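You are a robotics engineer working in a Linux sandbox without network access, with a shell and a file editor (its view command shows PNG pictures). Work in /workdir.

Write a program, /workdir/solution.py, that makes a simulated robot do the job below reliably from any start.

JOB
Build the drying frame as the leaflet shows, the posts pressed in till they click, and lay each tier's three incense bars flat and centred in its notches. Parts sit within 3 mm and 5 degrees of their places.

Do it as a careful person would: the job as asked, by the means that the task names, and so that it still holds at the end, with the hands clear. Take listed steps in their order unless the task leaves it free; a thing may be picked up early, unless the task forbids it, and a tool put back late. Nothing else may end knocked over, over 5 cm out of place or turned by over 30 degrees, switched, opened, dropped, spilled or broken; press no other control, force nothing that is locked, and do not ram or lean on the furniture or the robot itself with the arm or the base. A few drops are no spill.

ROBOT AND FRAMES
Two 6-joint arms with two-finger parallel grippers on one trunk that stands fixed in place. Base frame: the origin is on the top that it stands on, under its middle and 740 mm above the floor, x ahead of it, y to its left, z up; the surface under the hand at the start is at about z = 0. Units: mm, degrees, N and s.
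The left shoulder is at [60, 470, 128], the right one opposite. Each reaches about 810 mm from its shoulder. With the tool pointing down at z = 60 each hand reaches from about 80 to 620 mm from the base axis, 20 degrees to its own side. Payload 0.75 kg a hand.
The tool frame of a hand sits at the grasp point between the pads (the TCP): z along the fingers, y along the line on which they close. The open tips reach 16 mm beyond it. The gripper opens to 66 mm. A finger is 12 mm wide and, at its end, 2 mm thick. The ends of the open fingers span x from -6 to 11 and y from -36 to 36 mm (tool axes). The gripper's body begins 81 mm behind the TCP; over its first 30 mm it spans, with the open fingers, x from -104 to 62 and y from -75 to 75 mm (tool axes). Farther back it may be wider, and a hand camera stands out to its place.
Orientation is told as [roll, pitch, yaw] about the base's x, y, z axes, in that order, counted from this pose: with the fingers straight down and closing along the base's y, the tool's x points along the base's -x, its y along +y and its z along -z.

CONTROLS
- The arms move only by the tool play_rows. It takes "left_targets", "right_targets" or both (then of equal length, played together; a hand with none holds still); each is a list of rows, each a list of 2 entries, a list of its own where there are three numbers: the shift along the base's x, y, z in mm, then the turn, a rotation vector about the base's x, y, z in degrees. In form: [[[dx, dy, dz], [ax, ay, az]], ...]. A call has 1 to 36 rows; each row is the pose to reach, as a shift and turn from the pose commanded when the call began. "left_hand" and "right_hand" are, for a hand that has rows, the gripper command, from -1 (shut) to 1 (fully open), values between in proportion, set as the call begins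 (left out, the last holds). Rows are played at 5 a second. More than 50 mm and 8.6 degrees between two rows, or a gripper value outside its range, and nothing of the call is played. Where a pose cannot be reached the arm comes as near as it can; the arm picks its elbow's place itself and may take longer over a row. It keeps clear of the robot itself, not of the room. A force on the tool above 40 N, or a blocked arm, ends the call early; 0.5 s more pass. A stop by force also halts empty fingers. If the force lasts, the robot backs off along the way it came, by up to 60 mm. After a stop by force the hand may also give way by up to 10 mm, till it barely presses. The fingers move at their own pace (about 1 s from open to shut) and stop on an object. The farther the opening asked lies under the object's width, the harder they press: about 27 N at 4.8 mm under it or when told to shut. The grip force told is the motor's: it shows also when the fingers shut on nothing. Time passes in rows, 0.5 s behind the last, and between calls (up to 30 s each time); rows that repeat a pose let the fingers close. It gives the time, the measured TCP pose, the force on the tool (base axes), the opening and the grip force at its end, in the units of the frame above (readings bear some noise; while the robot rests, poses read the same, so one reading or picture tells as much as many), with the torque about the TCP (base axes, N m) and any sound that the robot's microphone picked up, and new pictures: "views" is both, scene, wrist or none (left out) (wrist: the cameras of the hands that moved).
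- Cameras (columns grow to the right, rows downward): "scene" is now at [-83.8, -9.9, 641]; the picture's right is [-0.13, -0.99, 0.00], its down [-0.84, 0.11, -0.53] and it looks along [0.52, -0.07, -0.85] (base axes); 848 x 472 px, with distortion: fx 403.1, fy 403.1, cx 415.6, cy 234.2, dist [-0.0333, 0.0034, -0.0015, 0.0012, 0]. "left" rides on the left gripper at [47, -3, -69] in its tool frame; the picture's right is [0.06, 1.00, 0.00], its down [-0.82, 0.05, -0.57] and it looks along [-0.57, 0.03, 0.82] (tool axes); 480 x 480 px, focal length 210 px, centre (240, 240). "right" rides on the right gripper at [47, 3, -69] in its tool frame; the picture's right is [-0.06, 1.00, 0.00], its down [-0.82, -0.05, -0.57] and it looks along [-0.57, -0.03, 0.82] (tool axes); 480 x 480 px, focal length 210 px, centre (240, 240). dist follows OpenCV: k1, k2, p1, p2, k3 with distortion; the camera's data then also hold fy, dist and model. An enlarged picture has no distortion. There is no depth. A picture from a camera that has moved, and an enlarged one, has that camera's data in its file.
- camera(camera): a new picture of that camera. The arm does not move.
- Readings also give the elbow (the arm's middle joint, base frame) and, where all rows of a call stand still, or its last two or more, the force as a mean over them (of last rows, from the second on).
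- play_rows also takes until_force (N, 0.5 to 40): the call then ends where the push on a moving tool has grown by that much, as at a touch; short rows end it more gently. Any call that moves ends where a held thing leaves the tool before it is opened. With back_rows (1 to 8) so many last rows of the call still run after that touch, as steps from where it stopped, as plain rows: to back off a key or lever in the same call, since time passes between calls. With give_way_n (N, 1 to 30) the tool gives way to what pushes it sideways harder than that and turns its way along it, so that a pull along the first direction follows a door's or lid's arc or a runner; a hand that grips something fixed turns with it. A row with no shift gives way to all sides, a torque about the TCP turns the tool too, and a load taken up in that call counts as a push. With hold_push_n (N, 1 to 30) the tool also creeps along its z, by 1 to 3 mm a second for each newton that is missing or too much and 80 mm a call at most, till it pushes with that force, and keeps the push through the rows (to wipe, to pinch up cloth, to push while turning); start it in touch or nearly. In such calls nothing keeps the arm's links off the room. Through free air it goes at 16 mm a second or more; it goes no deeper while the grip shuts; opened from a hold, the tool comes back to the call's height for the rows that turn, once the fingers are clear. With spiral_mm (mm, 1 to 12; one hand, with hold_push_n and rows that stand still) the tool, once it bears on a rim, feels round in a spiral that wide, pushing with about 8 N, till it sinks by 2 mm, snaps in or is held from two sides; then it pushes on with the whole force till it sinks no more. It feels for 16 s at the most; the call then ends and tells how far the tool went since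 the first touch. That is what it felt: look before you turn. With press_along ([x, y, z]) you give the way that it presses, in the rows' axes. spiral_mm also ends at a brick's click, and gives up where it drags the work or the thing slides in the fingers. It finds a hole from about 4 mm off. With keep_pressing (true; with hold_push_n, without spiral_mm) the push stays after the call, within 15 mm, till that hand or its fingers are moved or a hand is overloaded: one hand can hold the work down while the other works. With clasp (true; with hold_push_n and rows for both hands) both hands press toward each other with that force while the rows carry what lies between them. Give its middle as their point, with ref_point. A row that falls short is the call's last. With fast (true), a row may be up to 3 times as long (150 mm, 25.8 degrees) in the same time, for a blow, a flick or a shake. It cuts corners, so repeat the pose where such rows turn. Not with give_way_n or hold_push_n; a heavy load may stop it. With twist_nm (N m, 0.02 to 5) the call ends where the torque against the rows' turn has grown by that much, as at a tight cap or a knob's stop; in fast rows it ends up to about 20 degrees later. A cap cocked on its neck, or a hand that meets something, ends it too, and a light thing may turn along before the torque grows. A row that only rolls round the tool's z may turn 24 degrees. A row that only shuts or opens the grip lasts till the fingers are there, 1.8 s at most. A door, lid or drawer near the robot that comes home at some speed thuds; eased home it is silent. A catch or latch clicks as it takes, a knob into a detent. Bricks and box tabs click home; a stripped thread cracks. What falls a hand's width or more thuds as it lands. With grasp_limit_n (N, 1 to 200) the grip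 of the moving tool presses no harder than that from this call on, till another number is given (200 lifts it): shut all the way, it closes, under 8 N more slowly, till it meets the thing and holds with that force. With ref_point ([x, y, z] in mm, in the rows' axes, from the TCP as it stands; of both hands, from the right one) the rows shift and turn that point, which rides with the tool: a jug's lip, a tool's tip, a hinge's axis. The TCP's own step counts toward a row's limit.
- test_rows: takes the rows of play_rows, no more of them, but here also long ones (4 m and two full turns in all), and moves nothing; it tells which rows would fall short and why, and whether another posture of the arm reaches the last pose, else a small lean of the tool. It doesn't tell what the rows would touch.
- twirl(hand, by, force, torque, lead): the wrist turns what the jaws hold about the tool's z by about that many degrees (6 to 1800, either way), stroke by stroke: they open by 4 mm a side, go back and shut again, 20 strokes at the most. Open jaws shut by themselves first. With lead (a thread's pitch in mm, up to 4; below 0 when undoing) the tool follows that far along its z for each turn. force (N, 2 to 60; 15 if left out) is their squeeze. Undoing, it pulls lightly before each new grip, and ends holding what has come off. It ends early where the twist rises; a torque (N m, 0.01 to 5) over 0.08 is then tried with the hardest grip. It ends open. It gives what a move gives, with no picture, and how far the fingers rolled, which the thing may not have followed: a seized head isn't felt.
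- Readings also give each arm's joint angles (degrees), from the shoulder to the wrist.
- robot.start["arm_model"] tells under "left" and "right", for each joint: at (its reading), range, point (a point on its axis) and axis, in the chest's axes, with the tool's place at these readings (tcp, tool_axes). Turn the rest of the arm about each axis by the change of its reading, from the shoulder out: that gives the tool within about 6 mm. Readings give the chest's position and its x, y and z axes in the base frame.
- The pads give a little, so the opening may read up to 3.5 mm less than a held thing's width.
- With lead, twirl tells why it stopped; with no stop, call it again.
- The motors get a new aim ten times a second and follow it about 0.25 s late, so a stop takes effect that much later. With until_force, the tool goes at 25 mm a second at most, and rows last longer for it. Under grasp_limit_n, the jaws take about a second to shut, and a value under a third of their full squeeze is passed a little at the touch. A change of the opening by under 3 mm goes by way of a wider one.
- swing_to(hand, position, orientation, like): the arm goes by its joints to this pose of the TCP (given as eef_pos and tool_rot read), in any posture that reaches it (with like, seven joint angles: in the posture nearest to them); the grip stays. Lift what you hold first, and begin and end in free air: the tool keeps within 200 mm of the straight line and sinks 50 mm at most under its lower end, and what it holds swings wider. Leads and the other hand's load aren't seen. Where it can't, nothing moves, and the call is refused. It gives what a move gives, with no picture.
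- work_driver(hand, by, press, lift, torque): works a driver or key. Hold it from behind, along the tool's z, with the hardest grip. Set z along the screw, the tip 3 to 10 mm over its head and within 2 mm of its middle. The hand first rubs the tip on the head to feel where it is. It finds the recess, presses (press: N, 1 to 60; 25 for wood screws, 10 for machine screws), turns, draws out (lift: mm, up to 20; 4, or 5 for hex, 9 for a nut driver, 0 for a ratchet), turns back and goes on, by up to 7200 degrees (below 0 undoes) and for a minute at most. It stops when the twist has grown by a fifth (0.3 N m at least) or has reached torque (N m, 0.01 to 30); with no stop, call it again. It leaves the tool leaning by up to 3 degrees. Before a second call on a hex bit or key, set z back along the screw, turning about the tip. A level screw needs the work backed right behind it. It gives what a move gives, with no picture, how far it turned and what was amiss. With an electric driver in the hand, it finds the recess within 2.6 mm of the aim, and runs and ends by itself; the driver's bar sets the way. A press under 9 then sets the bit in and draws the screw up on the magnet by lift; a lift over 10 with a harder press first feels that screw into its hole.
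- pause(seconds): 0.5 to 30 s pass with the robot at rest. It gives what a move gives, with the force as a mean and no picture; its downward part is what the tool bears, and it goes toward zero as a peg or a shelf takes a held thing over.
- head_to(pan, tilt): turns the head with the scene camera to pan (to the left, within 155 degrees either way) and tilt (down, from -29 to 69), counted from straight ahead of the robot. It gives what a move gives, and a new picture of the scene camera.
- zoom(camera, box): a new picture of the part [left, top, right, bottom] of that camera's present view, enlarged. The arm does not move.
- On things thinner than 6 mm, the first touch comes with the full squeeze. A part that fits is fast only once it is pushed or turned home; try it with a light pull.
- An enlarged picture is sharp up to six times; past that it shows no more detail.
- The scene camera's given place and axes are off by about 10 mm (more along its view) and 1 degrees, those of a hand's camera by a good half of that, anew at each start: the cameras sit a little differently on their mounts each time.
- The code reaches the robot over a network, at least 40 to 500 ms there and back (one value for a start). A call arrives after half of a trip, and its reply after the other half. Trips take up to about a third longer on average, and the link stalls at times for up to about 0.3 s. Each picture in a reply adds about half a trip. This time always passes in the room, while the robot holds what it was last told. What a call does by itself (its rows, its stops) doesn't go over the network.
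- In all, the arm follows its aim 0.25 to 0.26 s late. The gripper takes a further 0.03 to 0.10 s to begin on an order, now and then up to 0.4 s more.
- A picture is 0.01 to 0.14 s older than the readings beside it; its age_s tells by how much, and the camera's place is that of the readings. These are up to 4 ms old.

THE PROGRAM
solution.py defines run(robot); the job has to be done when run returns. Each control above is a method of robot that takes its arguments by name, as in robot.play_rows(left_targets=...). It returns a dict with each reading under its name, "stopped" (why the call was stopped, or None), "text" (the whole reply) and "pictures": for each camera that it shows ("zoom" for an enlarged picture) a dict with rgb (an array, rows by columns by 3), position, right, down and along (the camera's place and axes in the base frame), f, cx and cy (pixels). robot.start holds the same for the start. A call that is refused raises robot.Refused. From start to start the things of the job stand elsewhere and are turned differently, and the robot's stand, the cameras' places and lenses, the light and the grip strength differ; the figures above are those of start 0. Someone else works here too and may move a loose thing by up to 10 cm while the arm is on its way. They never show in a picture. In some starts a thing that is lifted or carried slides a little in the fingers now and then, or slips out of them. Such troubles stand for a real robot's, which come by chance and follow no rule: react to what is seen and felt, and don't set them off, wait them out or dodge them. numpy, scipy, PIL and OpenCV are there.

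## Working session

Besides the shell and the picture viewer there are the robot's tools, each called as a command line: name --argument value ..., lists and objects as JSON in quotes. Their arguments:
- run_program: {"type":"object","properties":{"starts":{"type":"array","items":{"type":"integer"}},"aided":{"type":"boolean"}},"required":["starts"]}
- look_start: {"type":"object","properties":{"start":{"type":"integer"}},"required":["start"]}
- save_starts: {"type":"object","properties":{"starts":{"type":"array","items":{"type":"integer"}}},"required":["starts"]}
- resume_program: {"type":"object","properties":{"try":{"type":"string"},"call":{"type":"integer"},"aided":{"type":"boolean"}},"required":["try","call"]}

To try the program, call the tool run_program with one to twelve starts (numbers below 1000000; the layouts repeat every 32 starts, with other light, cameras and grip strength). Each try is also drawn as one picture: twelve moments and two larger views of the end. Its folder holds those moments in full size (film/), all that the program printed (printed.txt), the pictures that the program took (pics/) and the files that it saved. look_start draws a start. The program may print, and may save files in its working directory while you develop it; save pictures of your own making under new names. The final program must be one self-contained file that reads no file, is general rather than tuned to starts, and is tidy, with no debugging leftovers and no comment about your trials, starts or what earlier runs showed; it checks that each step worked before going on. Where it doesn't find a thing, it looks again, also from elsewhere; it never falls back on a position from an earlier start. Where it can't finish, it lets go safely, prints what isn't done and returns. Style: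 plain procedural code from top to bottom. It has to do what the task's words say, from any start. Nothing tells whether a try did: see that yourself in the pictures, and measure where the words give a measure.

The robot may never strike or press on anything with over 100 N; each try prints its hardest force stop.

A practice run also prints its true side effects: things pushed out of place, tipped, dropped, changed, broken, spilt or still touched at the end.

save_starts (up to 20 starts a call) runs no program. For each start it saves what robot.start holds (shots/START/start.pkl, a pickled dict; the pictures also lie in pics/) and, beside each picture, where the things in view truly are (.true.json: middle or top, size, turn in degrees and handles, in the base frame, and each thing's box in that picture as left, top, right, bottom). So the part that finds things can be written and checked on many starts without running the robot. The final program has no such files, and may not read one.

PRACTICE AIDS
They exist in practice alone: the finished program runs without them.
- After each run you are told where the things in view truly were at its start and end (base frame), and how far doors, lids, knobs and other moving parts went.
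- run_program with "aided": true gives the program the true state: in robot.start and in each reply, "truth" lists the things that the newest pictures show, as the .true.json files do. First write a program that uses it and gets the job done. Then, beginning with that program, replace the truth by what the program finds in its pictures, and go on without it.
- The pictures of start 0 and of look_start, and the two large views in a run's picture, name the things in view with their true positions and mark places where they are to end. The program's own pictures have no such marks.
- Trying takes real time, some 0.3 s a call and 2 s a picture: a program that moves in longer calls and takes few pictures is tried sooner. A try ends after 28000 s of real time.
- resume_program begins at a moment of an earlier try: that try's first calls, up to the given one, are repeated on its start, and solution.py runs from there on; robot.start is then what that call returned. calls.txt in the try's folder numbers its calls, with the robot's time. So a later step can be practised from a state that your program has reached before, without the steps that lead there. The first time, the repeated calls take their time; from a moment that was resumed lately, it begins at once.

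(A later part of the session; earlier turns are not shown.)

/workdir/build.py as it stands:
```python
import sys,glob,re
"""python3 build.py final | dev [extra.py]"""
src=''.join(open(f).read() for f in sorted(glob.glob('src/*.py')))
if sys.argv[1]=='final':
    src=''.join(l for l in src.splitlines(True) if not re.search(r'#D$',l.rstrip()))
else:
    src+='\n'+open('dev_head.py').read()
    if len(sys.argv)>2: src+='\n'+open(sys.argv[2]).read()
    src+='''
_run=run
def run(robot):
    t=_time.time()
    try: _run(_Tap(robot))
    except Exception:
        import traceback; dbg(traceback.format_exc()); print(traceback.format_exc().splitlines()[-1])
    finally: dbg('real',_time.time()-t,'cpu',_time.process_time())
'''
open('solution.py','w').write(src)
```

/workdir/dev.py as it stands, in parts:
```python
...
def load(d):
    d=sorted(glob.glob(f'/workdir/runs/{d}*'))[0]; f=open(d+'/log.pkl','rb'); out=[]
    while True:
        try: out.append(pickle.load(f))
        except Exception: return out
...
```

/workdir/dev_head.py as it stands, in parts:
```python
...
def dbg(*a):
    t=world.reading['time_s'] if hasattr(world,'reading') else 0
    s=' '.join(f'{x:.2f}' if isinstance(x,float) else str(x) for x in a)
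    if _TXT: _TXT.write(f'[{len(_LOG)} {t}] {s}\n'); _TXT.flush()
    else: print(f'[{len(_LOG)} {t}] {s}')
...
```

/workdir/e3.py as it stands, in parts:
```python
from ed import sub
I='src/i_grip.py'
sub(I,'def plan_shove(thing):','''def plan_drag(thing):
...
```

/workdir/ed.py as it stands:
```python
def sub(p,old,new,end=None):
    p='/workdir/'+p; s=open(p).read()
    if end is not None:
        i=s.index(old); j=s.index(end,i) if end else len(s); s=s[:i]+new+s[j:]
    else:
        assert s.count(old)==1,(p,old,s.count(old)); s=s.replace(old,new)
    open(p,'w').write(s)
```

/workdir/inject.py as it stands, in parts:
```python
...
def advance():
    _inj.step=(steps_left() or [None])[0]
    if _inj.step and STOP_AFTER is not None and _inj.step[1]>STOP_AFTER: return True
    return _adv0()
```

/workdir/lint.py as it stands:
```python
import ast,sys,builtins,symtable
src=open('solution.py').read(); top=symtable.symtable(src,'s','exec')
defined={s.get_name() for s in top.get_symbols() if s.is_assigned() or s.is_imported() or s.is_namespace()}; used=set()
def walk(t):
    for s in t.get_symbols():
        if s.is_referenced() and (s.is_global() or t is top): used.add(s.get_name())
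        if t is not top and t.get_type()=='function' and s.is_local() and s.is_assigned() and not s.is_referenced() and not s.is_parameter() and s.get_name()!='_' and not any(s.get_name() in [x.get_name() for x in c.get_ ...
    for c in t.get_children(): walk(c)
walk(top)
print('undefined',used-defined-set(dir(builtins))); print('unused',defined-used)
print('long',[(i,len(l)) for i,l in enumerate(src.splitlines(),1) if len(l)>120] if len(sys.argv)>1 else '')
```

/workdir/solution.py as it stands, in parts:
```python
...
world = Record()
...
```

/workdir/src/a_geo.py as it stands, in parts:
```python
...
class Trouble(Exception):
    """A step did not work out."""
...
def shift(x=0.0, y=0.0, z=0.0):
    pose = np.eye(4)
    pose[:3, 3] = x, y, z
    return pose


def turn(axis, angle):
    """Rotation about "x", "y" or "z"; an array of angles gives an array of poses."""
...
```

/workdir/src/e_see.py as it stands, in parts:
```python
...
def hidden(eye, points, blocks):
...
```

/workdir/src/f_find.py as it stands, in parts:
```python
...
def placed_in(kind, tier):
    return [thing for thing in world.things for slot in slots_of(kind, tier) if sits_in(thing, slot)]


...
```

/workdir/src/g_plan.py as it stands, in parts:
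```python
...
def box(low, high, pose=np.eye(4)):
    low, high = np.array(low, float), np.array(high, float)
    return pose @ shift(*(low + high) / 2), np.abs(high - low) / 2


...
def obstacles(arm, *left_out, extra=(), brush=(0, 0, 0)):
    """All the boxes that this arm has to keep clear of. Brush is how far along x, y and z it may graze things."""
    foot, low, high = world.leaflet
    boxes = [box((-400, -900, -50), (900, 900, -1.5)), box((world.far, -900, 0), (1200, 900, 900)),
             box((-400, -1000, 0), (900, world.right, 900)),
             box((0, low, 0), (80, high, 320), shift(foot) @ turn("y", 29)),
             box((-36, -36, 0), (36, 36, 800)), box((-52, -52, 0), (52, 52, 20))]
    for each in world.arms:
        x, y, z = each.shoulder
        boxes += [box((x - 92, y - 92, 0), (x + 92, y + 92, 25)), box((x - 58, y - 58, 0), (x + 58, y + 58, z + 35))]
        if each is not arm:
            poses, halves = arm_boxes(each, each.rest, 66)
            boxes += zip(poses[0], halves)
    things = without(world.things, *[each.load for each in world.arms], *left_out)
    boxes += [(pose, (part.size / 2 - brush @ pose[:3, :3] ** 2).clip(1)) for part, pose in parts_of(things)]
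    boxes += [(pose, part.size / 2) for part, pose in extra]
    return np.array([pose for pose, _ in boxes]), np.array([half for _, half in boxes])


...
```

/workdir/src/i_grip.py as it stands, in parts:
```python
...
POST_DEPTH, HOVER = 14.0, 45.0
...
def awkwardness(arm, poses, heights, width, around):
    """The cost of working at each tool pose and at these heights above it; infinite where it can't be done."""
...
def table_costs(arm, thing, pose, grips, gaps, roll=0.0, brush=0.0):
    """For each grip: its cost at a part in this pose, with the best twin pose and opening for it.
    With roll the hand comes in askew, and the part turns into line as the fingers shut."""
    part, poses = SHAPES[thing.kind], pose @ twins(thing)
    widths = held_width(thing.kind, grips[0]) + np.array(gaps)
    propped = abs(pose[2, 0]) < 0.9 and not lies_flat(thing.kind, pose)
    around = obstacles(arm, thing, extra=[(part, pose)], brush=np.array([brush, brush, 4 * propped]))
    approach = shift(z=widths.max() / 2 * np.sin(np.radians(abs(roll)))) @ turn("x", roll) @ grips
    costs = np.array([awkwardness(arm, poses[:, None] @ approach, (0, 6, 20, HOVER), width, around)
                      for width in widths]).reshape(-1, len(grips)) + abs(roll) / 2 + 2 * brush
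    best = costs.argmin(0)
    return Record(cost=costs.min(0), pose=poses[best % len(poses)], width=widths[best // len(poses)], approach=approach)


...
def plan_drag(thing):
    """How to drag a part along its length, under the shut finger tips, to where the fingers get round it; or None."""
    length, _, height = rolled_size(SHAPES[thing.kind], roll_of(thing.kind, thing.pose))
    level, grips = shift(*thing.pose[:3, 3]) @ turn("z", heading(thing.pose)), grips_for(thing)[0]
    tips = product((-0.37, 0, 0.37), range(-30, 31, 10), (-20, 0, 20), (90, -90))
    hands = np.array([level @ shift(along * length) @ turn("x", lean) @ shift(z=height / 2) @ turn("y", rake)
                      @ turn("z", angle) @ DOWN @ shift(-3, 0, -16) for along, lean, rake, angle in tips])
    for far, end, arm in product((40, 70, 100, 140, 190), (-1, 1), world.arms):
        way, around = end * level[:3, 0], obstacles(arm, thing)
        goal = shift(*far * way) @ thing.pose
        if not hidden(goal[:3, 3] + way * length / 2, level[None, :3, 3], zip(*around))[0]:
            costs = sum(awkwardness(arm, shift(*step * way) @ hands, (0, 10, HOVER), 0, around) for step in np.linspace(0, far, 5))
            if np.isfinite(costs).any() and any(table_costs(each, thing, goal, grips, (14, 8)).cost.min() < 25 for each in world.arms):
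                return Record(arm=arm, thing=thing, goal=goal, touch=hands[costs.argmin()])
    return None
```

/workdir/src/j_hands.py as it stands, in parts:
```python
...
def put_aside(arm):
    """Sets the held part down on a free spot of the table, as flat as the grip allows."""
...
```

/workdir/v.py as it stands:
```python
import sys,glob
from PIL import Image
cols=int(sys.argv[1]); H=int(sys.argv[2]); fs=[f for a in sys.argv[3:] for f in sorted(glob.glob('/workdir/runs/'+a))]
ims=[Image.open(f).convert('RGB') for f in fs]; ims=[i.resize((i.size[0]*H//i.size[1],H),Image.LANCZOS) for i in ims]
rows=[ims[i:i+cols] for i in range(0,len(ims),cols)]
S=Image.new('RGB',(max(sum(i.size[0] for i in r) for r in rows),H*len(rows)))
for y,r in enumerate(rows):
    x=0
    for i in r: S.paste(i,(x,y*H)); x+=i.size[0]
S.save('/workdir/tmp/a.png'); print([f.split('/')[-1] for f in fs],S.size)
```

```bash
cd /workdir && cp -r src old/src_021b && cat > tmp/e.py <<'EOF'
from ed import sub
sub('src/i_grip.py','brush=np.array([brush, brush, 4 * propped]))','brush=np.array([brush, brush, 4 * (propped or brush > 0)]))')
sub('src/g_plan.py','box((-400, -900, -50), (900, 900, -1.5))','box((-400, -900, -50), (900, 900, -1.5 - brush[2] / 2))')
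sub('src/i_grip.py','    for far, end, arm in product((40, 70','''    around = {arm.name: obstacles(arm, thing) for arm in world.arms}
    for far, way in product((40, 70, 100, 140, 190), (level[:3, 0], -level[:3, 0])):
        goal = shift(*far * way) @ thing.pose
        if hidden(goal[:3, 3] + way * length / 2, level[None, :3, 3], zip(*around["left"]))[0]:
            continue
        if all(table_costs(arm, thing, goal, grips, (14, 8)).cost.min() > 25 for arm in world.arms):
            continue
        for stroke, arm in product((far * way, 30 * way), world.arms):
            costs = sum(awkwardness(arm, shift(*part * stroke) @ hands, (0, 10, HOVER), 0, around[arm.name])
                        for part in np.linspace(0, 1, 5))
            if np.isfinite(costs).any():
                return Record(arm=arm, thing=thing, goal=shift(*stroke) @ thing.pose, touch=hands[costs.argmin()])
    return None


''',end='')
EOF
PYTHONPATH=. python3 tmp/e.py && tail -25 src/i_grip.py && python3 build.py dev && (ONLY="3/4 4/2" timeout 550 python3 mock4.py 8 3 4)
```

```text
    return None


def plan_drag(thing):
    """How to drag a part along its length, under the shut finger tips, to where the fingers get round it; or None."""
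    length, _, height = rolled_size(SHAPES[thing.kind], roll_of(thing.kind, thing.pose))
    level, grips = shift(*thing.pose[:3, 3]) @ turn("z", heading(thing.pose)), grips_for(thing)[0]
    tips = product((-0.37, 0, 0.37), range(-30, 31, 10), (-20, 0, 20), (90, -90))
    hands = np.array([level @ shift(along * length) @ turn("x", lean) @ shift(z=height / 2) @ turn("y", rake)
                      @ turn("z", angle) @ DOWN @ shift(-3, 0, -16) for along, lean, rake, angle in tips])
    around = {arm.name: obstacles(arm, thing) for arm in world.arms}
    for far, way in product((40, 70, 100, 140, 190), (level[:3, 0], -level[:3, 0])):
        goal = shift(*far * way) @ thing.pose
        if hidden(goal[:3, 3] + way * length / 2, level[None, :3, 3], zip(*around["left"]))[0]:
            continue
        if all(table_costs(arm, thing, goal, grips, (14, 8)).cost.min() > 25 for arm in world.arms):
            continue
        for stroke, arm in product((far * way, 30 * way), world.arms):
            costs = sum(awkwardness(arm, shift(*part * stroke) @ hands, (0, 10, HOVER), 0, around[arm.name])
                        for part in np.linspace(0, 1, 5))
            if np.isfinite(costs).any():
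                return Record(arm=arm, thing=thing, goal=shift(*stroke) @ thing.pose, touch=hands[costs.argmin()])
    return None


3 4 2 [564. 232.] -15 gap 0.1 FAIL post green M:there is no way to bring a post to its place M:there is no way to bring a post to its place 10s
4 2 3 [525.  66.] 90 gap 0.2 ok rail rail drag drag post 14s
```

```bash
cd /workdir && sed -i 's|-1.5 - brush\[2\] / 2|-1.5 - brush[2]|' src/g_plan.py && python3 build.py dev && (ONLY="3/4" timeout 550 python3 mock4.py 8 3); cat t52.py t53.py; cat mock.py
```

```text
3 4 2 [564. 232.] -15 gap 0.1 ok post post 22s
exec(open('dev.py').read())
for f in sorted(glob.glob('tmp/case_*.pkl')):
    world.__dict__.update(pickle.load(open(f,'rb'))); print(f)
    post=[t for t in loose_things() if t.kind=='post' and not stands(t)][0]; grips=grips_for(post); arm=world.arms[0]; part=SHAPES['post']
    print([ (w.cost.min()) for w in source_costs(arm,post,grips[0])])
    for brush in (0,8):
      around=obstacles(arm,post,extra=[(part,post.pose)],brush=np.array([brush,brush,0]))
      poses=((post.pose@twins(post))[:,None]@grips[0]).reshape(-1,4,4)
      rooms=np.array([room_at(arm,joints_for(arm,shift(z=h)@poses),20,around) for h in (0,6,20,45)])
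      for i in np.argsort(-rooms.min(0))[:2]:
        q=joints_for(arm,poses[i]); print(brush,rooms[:,i],poses[i][:3,3],poses[i][:3,2],q)
        P,H=arm_boxes(arm,q,20); S=np.array([[separation(P[0,a][None],H[a][None],around[0][b][None],around[1][b][None])[0] for b in range(len(around[0]))] for a in range(len(H))])
        print('   ',[(int(a),int(b),float(round(S[a,b],1))) for a,b in zip(*np.nonzero(S<2.5))][:8], len(around[0]))
    length,height=108,12; level=shift(*post.pose[:3,3])@turn('z',heading(post.pose))
    tips = product((-0.37, 0, 0.37), range(-30, 31, 10), (-20, 0, 20), (90, -90))
    hands = np.array([level @ shift(along * length) @ turn("x", lean) @ shift(z=height / 2) @ turn("y", rake) @ turn("z", angle) @ DOWN @ shift(-3, 0, -16) for along, lean, rake, angle in tips])
    for far,end in product((40,70,100,140,190),(-1,1)):
        way, around = end * level[:3, 0], obstacles(arm, post); goal = shift(*far * way) @ post.pose
        costs = sum(awkwardness(arm, shift(*step * way) @ hands, (0, 10, HOVER), 0, around) for step in np.linspace(0, far, 5))
        print(far,end,hidden(goal[:3, 3] + way * length / 2, level[None, :3, 3], zip(*around))[0],costs.min(),table_costs(arm,post,goal,grips[0],(14,8)).cost.min())
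exec(open('dev.py').read())
world.__dict__.update(pickle.load(open('tmp/case_4_2.pkl','rb')))
post=[t for t in loose_things() if t.kind=='post' and not stands(t)][0]; arm=world.arms[0]
length,height=108,12; level=shift(*post.pose[:3,3])@turn('z',heading(post.pose))
tips = list(product((-0.37, 0, 0.37), range(-30, 31, 10), (-20, 0, 20), (90, -90)))
hands = np.array([level @ shift(along * length) @ turn("x", lean) @ shift(z=height / 2) @ turn("y", rake) @ turn("z", angle) @ DOWN @ shift(-3, 0, -16) for along, lean, rake, angle in tips])
around=obstacles(arm,post); way=level[:3,0]
for step in range(0,140,20):
    c=awkwardness(arm, shift(*step * way) @ hands, (0, 10, HOVER), 0, around); print(step,[tips[i] for i in np.flatnonzero(np.isfinite(c))][:12])
    if step==0: i0=c.argmin()
    q=joints_for(arm,shift(*step*way)@hands[i0]); P,H=arm_boxes(arm,q,0); S=np.array([[separation(P[0,a][None],H[a][None],around[0][b][None],around[1][b][None])[0] for b in range(len(around[0]))] for a in range(len(H))])
    print('   ',tips[i0],q,[(int(a),int(b),float(round(S[a,b],1))) for a,b in zip(*np.nonzero(S<2.5))][:8])
"""kinematic stand-in for the robot: catches python errors in planning and handling"""
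exec(open('t24.py').read().split("if __name__")[0])
QUIET=True; _dbg=dbg
def dbg(*a):
    if not QUIET or a[0] in('plan','MISHAP','turn'): _dbg(*a)
snap=lambda *a:None
class Mock:
    class Refused(Exception): pass
    def __init__(s):
        s.r=dict(world.reading); s.cmd={a.name:a.command for a in world.arms}; s.n=0
    def play_rows(s,**k):
        s.n+=1; s.r=dict(s.r,stopped=None,heard='snap')
        for a in world.arms:
            n=a.name
            if n+'_targets' in k:
                rows=np.array(k[n+'_targets']).reshape(-1,6); assert np.isfinite(rows).all() and len(rows)<=36
                P=[s.cmd[n]]+[nudged(s.cmd[n],r) for r in rows]
                for p,q in zip(P,P[1:]): g=gap(p,q); assert norm(g[:3])<50 and norm(g[3:])<8.6,g
                s.cmd[n]=P[-1]; s.r['time_s']=round(s.r['time_s']+len(rows)/5+1,1)
                q=joints_for(a,P[-1]); q=q+LAG[:,0]+LAG[:,1]*weight_torques(a,q); assert np.isfinite(q).all(); T=tool_at(a,q)
                s.r[n+'_eef_pos']=T[:3,3]; s.r[n+'_tool_rot']=Rotation.from_matrix((T@inv(DOWN))[:3,:3]).as_euler('xyz',degrees=True)
                s.r[n+'_joint angles']=np.insert(q*([-1,1,1,-1,1,-1] if n=='left' else 1),2,0)
                if a.load: a.load.pose=T@a.in_hand
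                if n+'_hand' in k:
                    w=(k[n+'_hand']+1)*33
                    for t in world.things:
                        o=inv(t.pose)@T@shift(*PAD); h=SHAPES[t.kind].size/2
                        if t is a.load: w=max(w,2*h[1]-1); t.pose=T@a.in_hand
                        elif (np.abs(o[:3,3])<h+2).all(): w=max(w,(2*h[1] if t.kind=='post' else 2*h[np.abs(o[:3,1]).argmax()])-1)
                    s.r[n+'_width']=w
        return s.r
def fit(views,bodies,others=(),sought=None):
    for b in bodies: b.match=np.ones(len(views)); b.shown=np.ones(len(views))*100
def search(*a): pass
def filled(*a): return 1,1
def hand_view(arm): return Record(eye=guess(tool(arm)@arm.mount,np.zeros(6)))
def scene_view(*a): return Record(eye=guess(np.eye(4),np.zeros(6)))
def survey(): world.sure=True
def test_threaded(view,slot,others): return Record(pose=world.base.pose@slot,score=1,match=1,shown=1,in_sight=1)
def setup(s):
    truth_world(s); world.robot=Mock(); world.random=np.random.default_rng(0); world.snapped=False; world.mishaps=0; world.upset=False; world.sure=True
    for a in world.arms: a.parked=True; follow(a,joint_line(joints(a),a.rest))
    for k in NEEDED:
        if lacking(k): print('lacks',k,lacking(k))
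if __name__=='__main__':
    for s in map(int,sys.argv[1:]):
        setup(s); t=time.time()
        wake_up=lambda r:None; get_bearings=lambda:None
        run(None); print(s,'calls',world.robot.n,'cpu',time.time()-t)
```

```bash
cd /workdir && python3 lint.py x | tail -40; (timeout 200 python3 mock.py 0 | tail -2); (echo "RESUME='/workdir/runs/021_start4/w0196.pkl'; STOP_AFTER=0; DROP_MAX=0"; cat inject.py) > tmp/x.py; python3 build.py dev tmp/x.py; tail -40 runs/021_start4/dbg.txt | cut -c1-220
```

```text
unused local follow marks
unused local bar_shape x
unused local finger_shape points
unused local finger_shape faces
unused local make_view hue
unused local make_view strength
unused local likely_places across
unused local test_holder parts
unused local examine upright
unused local arm_boxes frames
unused local way_between lasts
unused local flat_grips tips_down
unused local flat_grips along
unused local flat_grips rise
unused local flat_grips cost
unused local table_costs around
unused local tipping_costs rise
unused local free_spots size
unused local plan_move spot
unused local plan_drag height
unused local put_aside part
undefined {'RESUME'}
unused set()
long [(365, 124), (394, 121), (440, 121), (941, 137), (954, 140), (1006, 123), (1200, 128), (1438, 124), (1450, 133), (1507, 124), (1577, 129), (1588, 121), (1724, 134), (1866, 165), (1870, 126), (2110, 163), (2127, 126), (2131, 139)]
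The frame is built and filled.
0 calls 312 cpu 42.89986228942871
[201 515.5] placed post [-0.1   0.1   0.04 -0.    0.02  0.04] [0.88] [78.] 0.88 0.92
[201 515.5] placed post [ 0.06 -0.06  0.14  0.   -0.04  0.01] [0.92] [77.] 0.92 0.92
[201 515.5] placed post [-0.05 -0.1  -0.05  0.    0.06 -0.  ] [0.95] [77.] 0.95 0.92
[201 515.5] MISHAP no way to bring a post to its place
[202 515.5] find frame 1 [-0.13 -0.16  0.    0.    0.   -0.03] [0.96]
[202 515.5] [('holder', [385.0, 307.0], 10), ('rail', [381.0, -190.0], 177), ('rail', [111.0, -180.0], 66), ('rail', [414.0, -279.0], 8), ('rail', [414.0, 149.0], 0), ('rail', [422.0, 104.0], 0), ('rail', [135.0, 200.0],
[203 515.5] frame [0.13 0.16 0.   0.   0.   0.03] [0.94]
[203 515.5] placed post [-0.13  0.1   0.03 -0.    0.01  0.05] [0.86] [78.] 0.86 0.92
[203 515.5] placed post [ 0.03 -0.05  0.14 -0.   -0.03  0.01] [0.92] [77.] 0.92 0.92
[203 515.5] placed post [-0.09 -0.09 -0.06  0.    0.05  0.  ] [0.95] [77.] 0.95 0.92
[203 515.5] MISHAP no way to bring a post to its place
[204 515.5] find frame 1 [-0.12 -0.17  0.    0.    0.   -0.02] [0.97]
[204 515.5] [('holder', [385.0, 307.0], 10), ('rail', [381.0, -190.0], 177), ('rail', [111.0, -180.0], 66), ('rail', [414.0, -279.0], 8), ('rail', [414.0, 149.0], 0), ('rail', [422.0, 104.0], 0), ('rail', [135.0, 200.0],
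[205 515.5] frame [0.13 0.16 0.   0.   0.   0.02] [0.95]
[205 515.5] placed post [-0.1   0.12  0.03  0.    0.02  0.04] [0.87] [78.] 0.87 0.92
[205 515.5] placed post [ 0.06 -0.05  0.14 -0.   -0.03  0.01] [0.9] [77.] 0.90 0.92
[205 515.5] placed post [-0.02 -0.11 -0.05  0.    0.05 -0.01] [0.95] [77.] 0.95 0.92
[205 515.5] MISHAP no way to bring a post to its place
[206 515.5] find frame 1 [-0.13 -0.17  0.    0.    0.   -0.02] [0.97]
[206 515.5] [('holder', [385.0, 307.0], 10), ('rail', [381.0, -190.0], 177), ('rail', [111.0, -180.0], 66), ('rail', [414.0, -279.0], 8), ('rail', [414.0, 149.0], 0), ('rail', [422.0, 104.0], 0), ('rail', [135.0, 200.0],
[207 515.5] frame [0.14 0.16 0.   0.   0.   0.02] [0.94]
[207 515.5] placed post [-0.12  0.1   0.02  0.    0.02  0.04] [0.87] [78.] 0.72 0.92
[207 515.5] placed post [ 0.06 -0.05  0.14  0.   -0.04  0.01] [0.91] [77.] 0.91 0.92
[207 515.5] placed post [-0.04 -0.1  -0.05  0.    0.05 -0.  ] [0.95] [77.] 0.95 0.92
[207 515.5] MISHAP no way to bring a post to its place
[208 515.5] find frame 1 [-0.12 -0.17  0.    0.    0.   -0.01] [0.97]
[208 515.5] [('holder', [385.0, 307.0], 10), ('rail', [381.0, -190.0], 177), ('rail', [111.0, -180.0], 66), ('rail', [414.0, -279.0], 8), ('rail', [414.0, 149.0], 0), ('rail', [422.0, 104.0], 0), ('rail', [135.0, 200.0],
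[209 515.5] frame [0.12 0.17 0.   0.   0.   0.01] [0.95]
[209 515.5] placed post [-0.12  0.1   0.03 -0.    0.02  0.03] [0.87] [78.] 0.87 0.92
[209 515.5] placed post [ 0.06 -0.05  0.14  0.   -0.05  0.02] [0.95] [77.] 0.95 0.92
[209 515.5] placed post [-0.08 -0.09 -0.05 -0.    0.06 -0.  ] [0.95] [77.] 0.95 0.92
[209 515.5] MISHAP no way to bring a post to its place
[210 515.5] find frame 1 [-0.12 -0.17  0.    0.    0.   -0.03] [0.96]
[210 515.5] [('holder', [385.0, 307.0], 10), ('rail', [381.0, -190.0], 177), ('rail', [111.0, -180.0], 66), ('rail', [414.0, -279.0], 8), ('rail', [414.0, 149.0], 0), ('rail', [422.0, 104.0], 0), ('rail', [135.0, 200.0],
[211 515.5] frame [0.13 0.16 0.   0.   0.   0.03] [0.95]
[211 515.5] placed post [-0.12  0.1   0.03  0.    0.01  0.05] [0.88] [78.] 0.88 0.92
[211 515.5] placed post [ 0.04 -0.06  0.14  0.   -0.04  0.01] [0.92] [77.] 0.92 0.92
[211 515.5] placed post [-0.06 -0.1  -0.05  0.    0.05 -0.  ] [0.95] [77.] 0.95 0.92
[211 515.5] MISHAP no way to bring a post to its place
[211 515.5] real 802.03 cpu 155.46
```

```bash
cd /workdir && sed -i "s|and _inj.step\[1\]>STOP_AFTER: return True|and (_inj.step[1]>STOP_AFTER if STOP_AFTER>=0 else _inj.step[0]!='post'): return True|" inject.py && tail -4 inject.py && (echo "RESUME='/workdir/runs/021_start4/w0196.pkl'; STOP_AFTER=-1; DROP_MAX=0"; cat inject.py) > tmp/x.py; python3 build.py dev tmp/x.py
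```

```text
def advance():
    _inj.step=(steps_left() or [None])[0]
    if _inj.step and STOP_AFTER is not None and (_inj.step[1]>STOP_AFTER if STOP_AFTER>=0 else _inj.step[0]!='post'): return True
    return _adv0()
```

resume_program --try "021_start4" --call 196 --aided true

```text
start 4: the program ran to its end; ended at 615 s after 34 calls; force stops 0; side effects: none; picture: runs/022_start4/film.png
truly, at the start (base frame, mm): drying frame base middle [416.0, -33.0, 12.0], turned -87.0 degrees; notched rail middle [419.0, 108.0, 14.0], turned 0.0 degrees; notched rail middle [381.0, -186.0, 14.0], turned -2.0 degrees; fresh pine bar middle [65.0, 154.0, 6.0], turned -58.0 degrees; fresh pine bar middle [223.0, 164.0, 6.0], turned -73.0 degrees; fresh pine bar middle [289.0, 149.0, 6.0], turned -91.0 degrees; notched rail middle [410.0, 152.0, 14.0], turned 0.0 degrees; notched rail middle [110.0, -178.0, 14.0], turned 66.0 degrees; fresh rose bar middle [155.0, 7.0, 6.0], turned -83.0 degrees; fresh rose bar middle [245.0, -54.0, 6.0], turned -91.0 degrees; fresh rose bar middle [276.0, -32.0, 6.0], turned -90.0 degrees; notched rail middle [416.0, 208.0, 14.0], turned 178.0 degrees; notched rail middle [414.0, -274.0, 14.0], turned -172.0 degrees; fresh sandalwood bar middle [193.0, -267.0, 6.0], turned -102.0 degrees; fresh sandalwood bar middle [294.0, -352.0, 6.0], turned -82.0 degrees; fresh sandalwood bar middle [473.0, -387.0, 6.0], turned -177.0 degrees
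truly, at the end (base frame, mm): drying frame base middle [416.0, -33.0, 12.0], turned -87.0 degrees; notched rail middle [419.0, 108.0, 14.0], turned 0.0 degrees; notched rail middle [381.0, -186.0, 14.0], turned -2.0 degrees; fresh pine bar middle [65.0, 154.0, 6.0], turned -58.0 degrees; fresh pine bar middle [223.0, 164.0, 6.0], turned -73.0 degrees; fresh pine bar middle [208.0, 5.0, 6.0], turned -90.0 degrees; notched rail middle [410.0, 152.0, 14.0], turned 0.0 degrees; notched rail middle [110.0, -178.0, 14.0], turned 66.0 degrees; fresh rose bar middle [155.0, 7.0, 6.0], turned -83.0 degrees; fresh rose bar middle [245.0, -54.0, 6.0], turned -91.0 degrees; fresh rose bar middle [276.0, -32.0, 6.0], turned -90.0 degrees; notched rail middle [131.0, 200.0, 14.0], turned -59.0 degrees; notched rail middle [414.0, -274.0, 14.0], turned -172.0 degrees; fresh sandalwood bar middle [193.0, -267.0, 6.0], turned -102.0 degrees; fresh sandalwood bar middle [294.0, -352.0, 6.0], turned -82.0 degrees; fresh sandalwood bar middle [473.0, -387.0, 6.0], turned -177.0 degrees
Mishap: the post is not where it was
The frame is built and filled.
```

```bash
cd /workdir && cut -c1-260 runs/022_start4/dbg.txt; ls runs/022_start4
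```

```text
[198 516.9] frame [-0.13  0.35  0.    0.    0.    0.03] [0.94]
[198 516.9] placed post [-0.11  0.1   0.04  0.    0.01  0.06] [0.87] [78.] 0.87 0.92
[198 516.9] placed post [ 0.12 -0.06  0.15  0.   -0.04  0.01] [0.92] [77.] 0.92 0.92
[198 516.9] placed post [-0.12 -0.04 -0.05 -0.    0.01  0.02] [0.92] [77.] 0.92 0.92
[198 516.9] plan post left 27.12 [346.   261.44   6.  ] [38.5  0.  11.8] [ 0.  0. -1.] 20.00 True [-63.  60.  52.]
[201 539.3] look post [ 0.   -0.03 -0.   -0.    0.   -0.  ] [0.] [64.] 0.00 0.83
[201 539.3] MISHAP the post is not where it was
[203 543.5] find frame 1 [-0.1  -0.15  0.    0.    0.   -0.03] [0.96]
[204 543.5] seat [316.13 295.72  63.  ] [0.] 0.00 0.88
[204 543.5] seat [362.03 303.5   63.  ] [0.] 0.00 0.88
[204 543.5] seat [407.87 311.3   63.  ] [0.] 0.00 0.79
[204 543.5] seat [453.71 319.08  63.  ] [0.] 0.00 0.33
[204 543.5] seat [351.5   19.49  67.  ] [0.] 0.00 0.00
[204 543.5] place post 0 True [362.58 235.86   6.31] 23.57 0.00 [0.99] 0.99 1.00
[204 543.5] place post 0 False [332.4  220.19  47.94] -11.22 1.00 [0.62] 0.62 1.00
[204 543.5] place post 0 False [321.72 214.09  53.81] -49.03 1.00 [0.65] 0.65 1.00
[204 543.5] place post 0 False [313.79 211.53  57.29] -125.51 0.99 [0.62] 0.62 1.00
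[208 563.4] tied [-1.31 -1.73  0.36  0.05 -0.    0.09]
[208 563.4] two views 0 [362.17 235.63   6.97] 23.61 [ 0.   -0.11] [1.   0.99] [97. 98.] 1.05
[208 563.4] place post 0 True [362.39 235.33   6.43] 23.91 0.00 [1.] 1.00 1.00
[208 563.4] place post 0 True [694.52  -8.99  11.12] 148.04 0.00 [0.77] 0.77 1.00
[208 563.4] place post 0 False [357.33 241.16  15.03] 37.50 0.27 [0.62] 0.53 1.00
[208 563.4] place post 0 True [ 624.83 -219.41    7.23] 130.82 -0.00 [0.8] 0.80 1.00
[208 563.4] two views 0 [362.17 235.64   6.95] 23.62 [ 0.   -0.12] [0.99 1.  ] [98. 97.] 1.05
[208 563.4] two views 0 [ 628.54 -224.49    6.04] 131.82 [-0.04  0.  ] [0.   0.78] [ 0. 98.] 0.06
[208 563.4] two views 0 [710.49 -20.65   6.17] 148.53 [-0.02 -0.  ] [0.   0.69] [ 0. 98.] 0.06
[208 563.4] two views 0 [362.25 235.68   6.75] 23.81 [-0.   0.1] [0.97 0.97] [98. 97.] 1.03
[208 563.4] [('holder', [385.0, 307.0], 10), ('rail', [381.0, -190.0], 177), ('rail', [111.0, -180.0], 66), ('rail', [414.0, -279.0], 8), ('rail', [414.0, 149.0], 0), ('rail', [422.0, 104.0], 0), ('rail', [135.0, 200.0], -60), ('green', [210.0, 0.0], -90), ('g
[209 563.4] frame [0.13 0.13 0.   0.   0.   0.03] [0.94]
[209 563.4] placed post [-0.14  0.1   0.02 -0.    0.01  0.05] [0.92] [78.] 0.92 0.92
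[209 563.4] placed post [ 0.09 -0.07  0.14 -0.   -0.04  0.01] [0.9] [77.] 0.90 0.92
[209 563.4] placed post [-0.1  -0.04 -0.03  0.    0.02  0.02] [0.91] [77.] 0.91 0.92
[209 563.4] plan post left 5.80 [362.85 236.     6.  ] [ 39.53   0.   -14.58] [-0.61  0.    0.79] 36.00 True [-63.  60.  52.]
[212 575.2] look post [ 0.95  1.12  0.    0.02 -0.05  0.15] [1.] [98.] 1.00 1.00
[212 575.2] settle [-0.24 -1.47 29.12 -0.19  0.11 -0.02]
[213 578.1] settle [-0.22 -0.11 -0.08 -0.15  0.17  0.23]
[214 580.4] down [-0.6   0.85 -0.59]
[216 582.9] shut 10.70 25.00 [-0.09  0.69 -0.21  0.29  0.09 -0.01]
[220 592.4] frame [-0.07 -0.    0.    0.    0.    0.  ] [0.89]
[220 592.4] load [ 0.13  0.1  -1.74  0.   -0.08  0.1 ] [0.81 0.97] 125 | [ 0.16  0.09 -1.77  0.   -0.07  0.11] [0.81 0.97] 124 | [ 0.15  0.09 -1.77  0.   -0.07  0.11] [0.81 0.97] 124 |
[220 592.4] aim frame [ 0.16  0.56  0.17  0.11 -0.19  0.32] [0.88 0.89] [312. 199.] held [-0.1   0.15 -1.6  -0.01 -0.07  0.13] [0.81 0.95] [83. 59.]
[220 592.4] settle [ 1.23  1.36  7.33  0.08  0.36 -0.52]
[221 596.3] settle [-0.34 -0.21 -1.12 -0.02  0.04  0.15]
[223 597.2] frame [-0. -0.  0.  0.  0.  0.] [0.9]
[223 597.2] load [ 0.22 -0.11 -0.08  0.01 -0.01 -0.07] [0.79 0.93] 120 | [ 0.22 -0.12 -0.08  0.01 -0.01 -0.07] [0.79 0.93] 120 | [ 0.22 -0.12 -0.08  0.01 -0.01 -0.07] [0.79 0.93] 120 |
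[223 597.2] aim frame [ 0.06  0.75  0.19  0.11 -0.15  0.28] [0.91 0.91] [310. 192.] held [ 0.15  0.01 -0.09  0.01  0.01 -0.02] [0.79 0.91] [84. 58.]
[223 597.2] settle [-0.28 -0.28 -1.03 -0.01  0.02  0.2 ]
[224 601.5] entered [ 0.1  -0.03  0.13] [1.6, -1.1, 0.4]
[225 601.5] SOUND snap
[225 603.6] seated [0.3  0.13 1.01] [-0.7, 0.2, 0.7] True
[230 615.0] real 121.64 cpu 37.42
calls.txt
dbg.txt
film
film.png
log.pkl
pics
printed.txt
solution.py
v0198_placed0.jpg
v0201_look0.jpg
v0208_two102_0.jpg
v0208_two102_1.jpg
v0208_two105_0.jpg
v0208_two105_1.jpg
v0208_two6_0.jpg
v0208_two6_1.jpg
v0209_placed0.jpg
v0212_look0.jpg
v0220_aim0.jpg
v0220_aim1.jpg
v0223_aim0.jpg
v0223_aim1.jpg
w0197.pkl
w0208.pkl
```

```bash
cd /workdir && grep -n "post" runs/021_start4/dbg.txt | grep -v placed | cut -c1-200 | tail -30; ls runs/022_start4/pics | head; ls runs/021_start4/pics | tail -30; python3 v.py 2 600 '022_start4/v0201*' '022_start4/v0212*'
```

```text
118:[54 154.7] plan post left 2.12 [452.69 318.74  62.91] [ 46.01   0.   -10.96] [-0.71  0.    0.71] 36.00 True [ 63. -60.  52.]
119:[57 184.8] look post [-0.38 -0.9  -0.06 -0.63  0.51  0.  ] [0.99] [79.] 0.99 0.88
144:[83 237.5] plan post left 0.80 [407.02 310.96  62.93] [48.64  0.   -9.03] [-0.87  0.    0.5 ] 36.00 True [-63. -60.  52.]
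145:[86 254.0] look post [-0.62 -0.38 -0.01  0.04 -0.05 -0.  ] [1.] [28.] 1.00 0.88
168:[109 303.6] plan post left 0.52 [361.55 303.33  62.97] [49.75  0.   -7.83] [-0.92  0.    0.38] 36.00 True [63. 60. 52.]
169:[112 318.5] look post [-0.24 -0.07 -0.02  0.01 -0.02  0.  ] [1.] [26.] 1.00 0.88
174:[119 334.8] INJECT post [395.12 264.76 141.45] [0.95 0.28 0.13]
176:[123 339.4] MISHAP the post has slipped out
178:[127 348.4] gone post [316.16 295.52  62.99] 0.00 0.88
185:[128 348.4] place post 0 True [345.96 261.42   5.99] 7.01 0.00 [0.98] 0.98 1.00
188:[132 365.9] [('holder', [385.0, 307.0], 10), ('rail', [381.0, -190.0], 177), ('rail', [111.0, -180.0], 66), ('rail', [414.0, -279.0], 8), ('rail', [414.0, 149.0], 0), ('rail', [422.0, 104.0], 0), 
192:[133 365.9] plan post left 1.45 [309.48 301.12  62.99] [49.75  0.   -7.83] [-0.92  0.    0.38] 36.00 True [63. 60. 52.]
193:[136 378.2] look post [ 1.1  -0.38 -0.01 -0.47 -0.46  0.  ] [0.99] [80.] 0.99 0.88
243:[195 515.5] MISHAP no way to bring a post to its place
245:[196 515.5] [('holder', [385.0, 307.0], 10), ('rail', [381.0, -190.0], 177), ('rail', [111.0, -180.0], 66), ('rail', [414.0, -279.0], 8), ('rail', [414.0, 149.0], 0), ('rail', [422.0, 104.0], 0), 
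250:[197 515.5] MISHAP no way to bring a post to its place
252:[198 515.5] [('holder', [385.0, 307.0], 10), ('rail', [381.0, -190.0], 177), ('rail', [111.0, -180.0], 66), ('rail', [414.0, -279.0], 8), ('rail', [414.0, 149.0], 0), ('rail', [422.0, 104.0], 0), 
257:[199 515.5] MISHAP no way to bring a post to its place
259:[200 515.5] [('holder', [385.0, 307.0], 10), ('rail', [381.0, -190.0], 177), ('rail', [111.0, -180.0], 66), ('rail', [414.0, -279.0], 8), ('rail', [414.0, 149.0], 0), ('rail', [422.0, 104.0], 0), 
264:[201 515.5] MISHAP no way to bring a post to its place
266:[202 515.5] [('holder', [385.0, 307.0], 10), ('rail', [381.0, -190.0], 177), ('rail', [111.0, -180.0], 66), ('rail', [414.0, -279.0], 8), ('rail', [414.0, 149.0], 0), ('rail', [422.0, 104.0], 0), 
271:[203 515.5] MISHAP no way to bring a post to its place
273:[204 515.5] [('holder', [385.0, 307.0], 10), ('rail', [381.0, -190.0], 177), ('rail', [111.0, -180.0], 66), ('rail', [414.0, -279.0], 8), ('rail', [414.0, 149.0], 0), ('rail', [422.0, 104.0], 0), 
278:[205 515.5] MISHAP no way to bring a post to its place
280:[206 515.5] [('holder', [385.0, 307.0], 10), ('rail', [381.0, -190.0], 177), ('rail', [111.0, -180.0], 66), ('rail', [414.0, -279.0], 8), ('rail', [414.0, 149.0], 0), ('rail', [422.0, 104.0], 0), 
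285:[207 515.5] MISHAP no way to bring a post to its place
287:[208 515.5] [('holder', [385.0, 307.0], 10), ('rail', [381.0, -190.0], 177), ('rail', [111.0, -180.0], 66), ('rail', [414.0, -279.0], 8), ('rail', [414.0, 149.0], 0), ('rail', [422.0, 104.0], 0), 
292:[209 515.5] MISHAP no way to bring a post to its place
294:[210 515.5] [('holder', [385.0, 307.0], 10), ('rail', [381.0, -190.0], 177), ('rail', [111.0, -180.0], 66), ('rail', [414.0, -279.0], 8), ('rail', [414.0, 149.0], 0), ('rail', [422.0, 104.0], 0), 
299:[211 515.5] MISHAP no way to bring a post to its place
233_zoom.json
233_zoom.png
236_zoom.json
236_zoom.png
239_left.json
239_left.png
242_zoom.json
242_zoom.png
243_zoom.json
243_zoom.png
234_zoom.json
234_zoom.png
235_zoom.json
235_zoom.png
236_zoom.json
236_zoom.png
237_zoom.json
237_zoom.png
238_zoom.json
238_zoom.png
239_zoom.json
239_zoom.png
240_zoom.json
240_zoom.png
241_zoom.json
241_zoom.png
243_zoom.json
243_zoom.png
244_zoom.json
244_zoom.png
245_zoom.json
245_zoom.png
246_zoom.json
246_zoom.png
247_zoom.json
247_zoom.png
248_zoom.json
248_zoom.png
249_zoom.json
249_zoom.png
['v0201_look0.jpg', 'v0212_look0.jpg'] (1200, 600)
```

View /workdir/runs/022_start4/film.png

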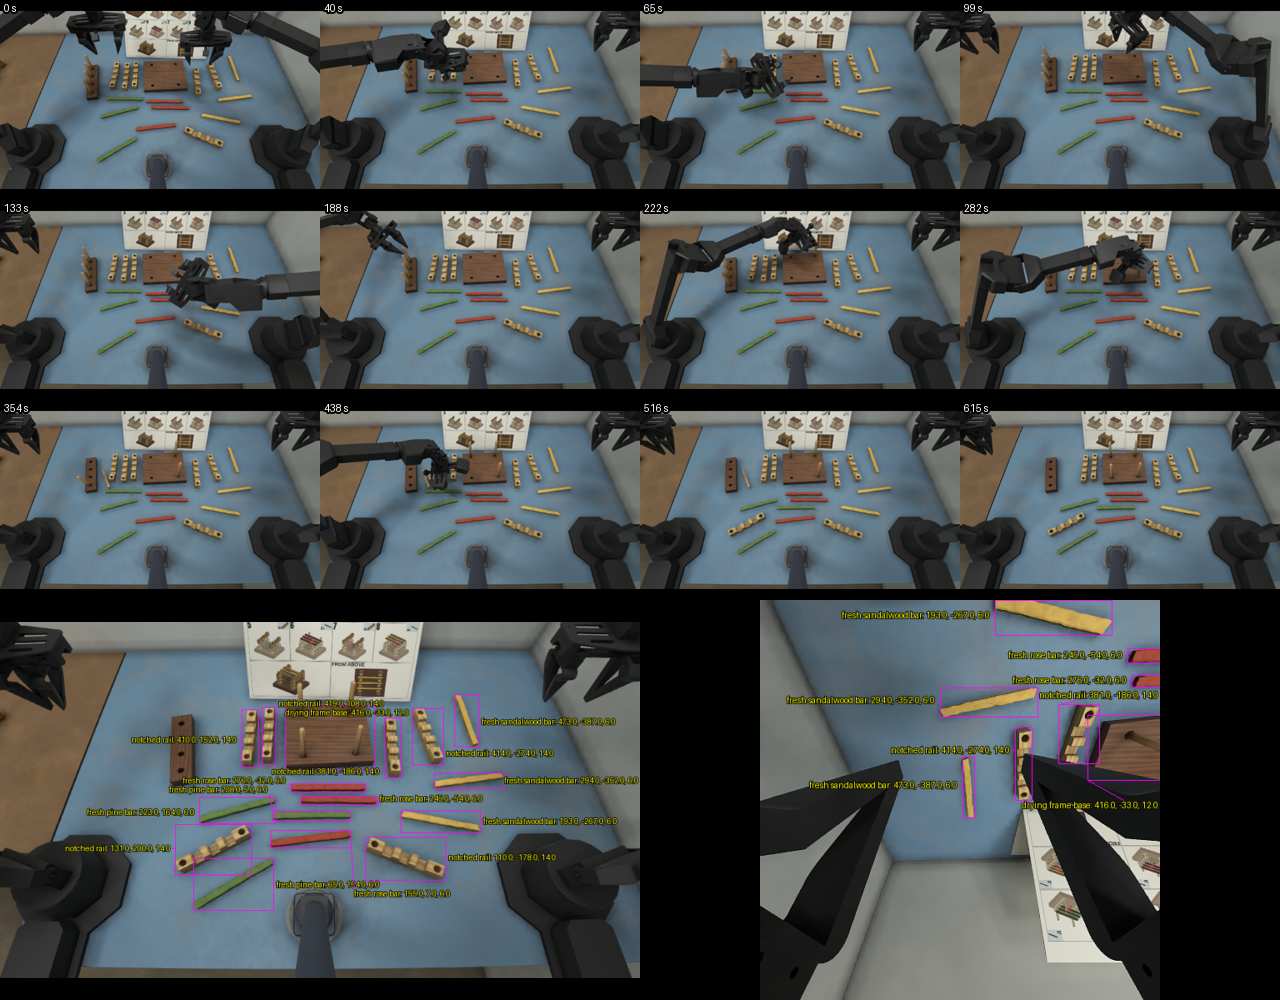

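```bash
cd /workdir && cat > tmp/exp.py <<'EOF'
_e=Record(n=0,drag=False)
_place1,_plan_next1,_pick1=place,plan_next,pick
def place(arm,slot):
    _e.n+=1; dbg('EXP place',_e.n)
    if _e.n==1:
        arm.in_hand=arm.in_hand@turn('z',180); raise Trouble('EXP pretend no click')
    if _e.n==2: arm.load.foot_known=False
    if len(placed_in('post',0))==3 and not _e.drag:
        _e.drag=1; put_aside(arm); return
    return _place1(arm,slot)
def plan_next(due,slots):
    if _e.drag in(1,2):
        _e.drag+=1; return None
    return _plan_next1(due,slots)
EOF
(echo "RESUME='/workdir/runs/021_start4/w0054.pkl'; STOP_AFTER=-1; DROP_MAX=0"; cat inject.py tmp/exp.py) > tmp/x.py; python3 build.py dev tmp/x.py; sed -n 50,56p runs/021_start4/calls.txt | cut -c1-150
```

```text
50 154.7 s play_rows
51 159.2 s zoom
52 159.7 s zoom
53 160.3 s zoom
54 160.7 s zoom
55 179.2 s play_rows
56 183.9 s play_rows
```

resume_program --try "021_start4" --call 53 --aided true

```text
start 4: the program ran to its end; ended at 908 s after 279 calls; force stops 0; side effects: none; picture: runs/023_start4/film.png
truly, at the start (base frame, mm): drying frame base middle [416.0, -33.0, 12.0], turned -87.0 degrees; notched rail middle [419.0, 108.0, 14.0], turned 0.0 degrees; notched rail middle [381.0, -186.0, 14.0], turned -2.0 degrees; fresh pine bar middle [65.0, 154.0, 6.0], turned -58.0 degrees; fresh pine bar middle [223.0, 164.0, 6.0], turned -73.0 degrees; fresh pine bar middle [289.0, 149.0, 6.0], turned -91.0 degrees; notched rail middle [410.0, 152.0, 14.0], turned 0.0 degrees; notched rail middle [110.0, -178.0, 14.0], turned 66.0 degrees; fresh rose bar middle [155.0, 7.0, 6.0], turned -83.0 degrees; fresh rose bar middle [245.0, -54.0, 6.0], turned -91.0 degrees; fresh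 rose bar middle [276.0, -32.0, 6.0], turned -90.0 degrees; notched rail middle [416.0, 208.0, 14.0], turned 178.0 degrees; notched rail middle [414.0, -274.0, 14.0], turned -172.0 degrees; fresh sandalwood bar middle [193.0, -267.0, 6.0], turned -102.0 degrees; fresh sandalwood bar middle [294.0, -352.0, 6.0], turned -82.0 degrees; fresh sandalwood bar middle [473.0, -387.0, 6.0], turned -177.0 degrees
truly, at the end (base frame, mm): drying frame base middle [414.0, -33.0, 12.0], turned -87.0 degrees; notched rail middle [419.0, 108.0, 14.0], turned 0.0 degrees; notched rail middle [381.0, -186.0, 14.0], turned -2.0 degrees; fresh pine bar middle [65.0, 154.0, 6.0], turned -58.0 degrees; fresh pine bar middle [223.0, 164.0, 6.0], turned -73.0 degrees; fresh pine bar middle [288.0, 149.0, 6.0], turned -90.0 degrees; notched rail middle [416.0, 151.0, 14.0], turned 1.0 degrees; notched rail middle [110.0, -178.0, 14.0], turned 66.0 degrees; fresh rose bar middle [155.0, 7.0, 6.0], turned -83.0 degrees; fresh rose bar middle [245.0, -54.0, 6.0], turned -91.0 degrees; fresh rose bar middle [276.0, -32.0, 6.0], turned -90.0 degrees; notched rail middle [419.0, 207.0, 14.0], turned 178.0 degrees; notched rail middle [414.0, -274.0, 14.0], turned -172.0 degrees; fresh sandalwood bar middle [193.0, -267.0, 6.0], turned -102.0 degrees; fresh sandalwood bar middle [294.0, -352.0, 6.0], turned -82.0 degrees; fresh sandalwood bar middle [473.0, -387.0, 6.0], turned -177.0 degrees
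Mishap: EXP pretend no click
Mishap: the post has slipped out
Mishap: the post does not click with this end down
Mishap: the post does not come over its place
Mishap: the post has slipped out
Mishap: there is no way to bring a post to its place
Mishap: there is no way to bring a post to its place
Mishap: the post does not click with this end down
The frame is built and filled.
```

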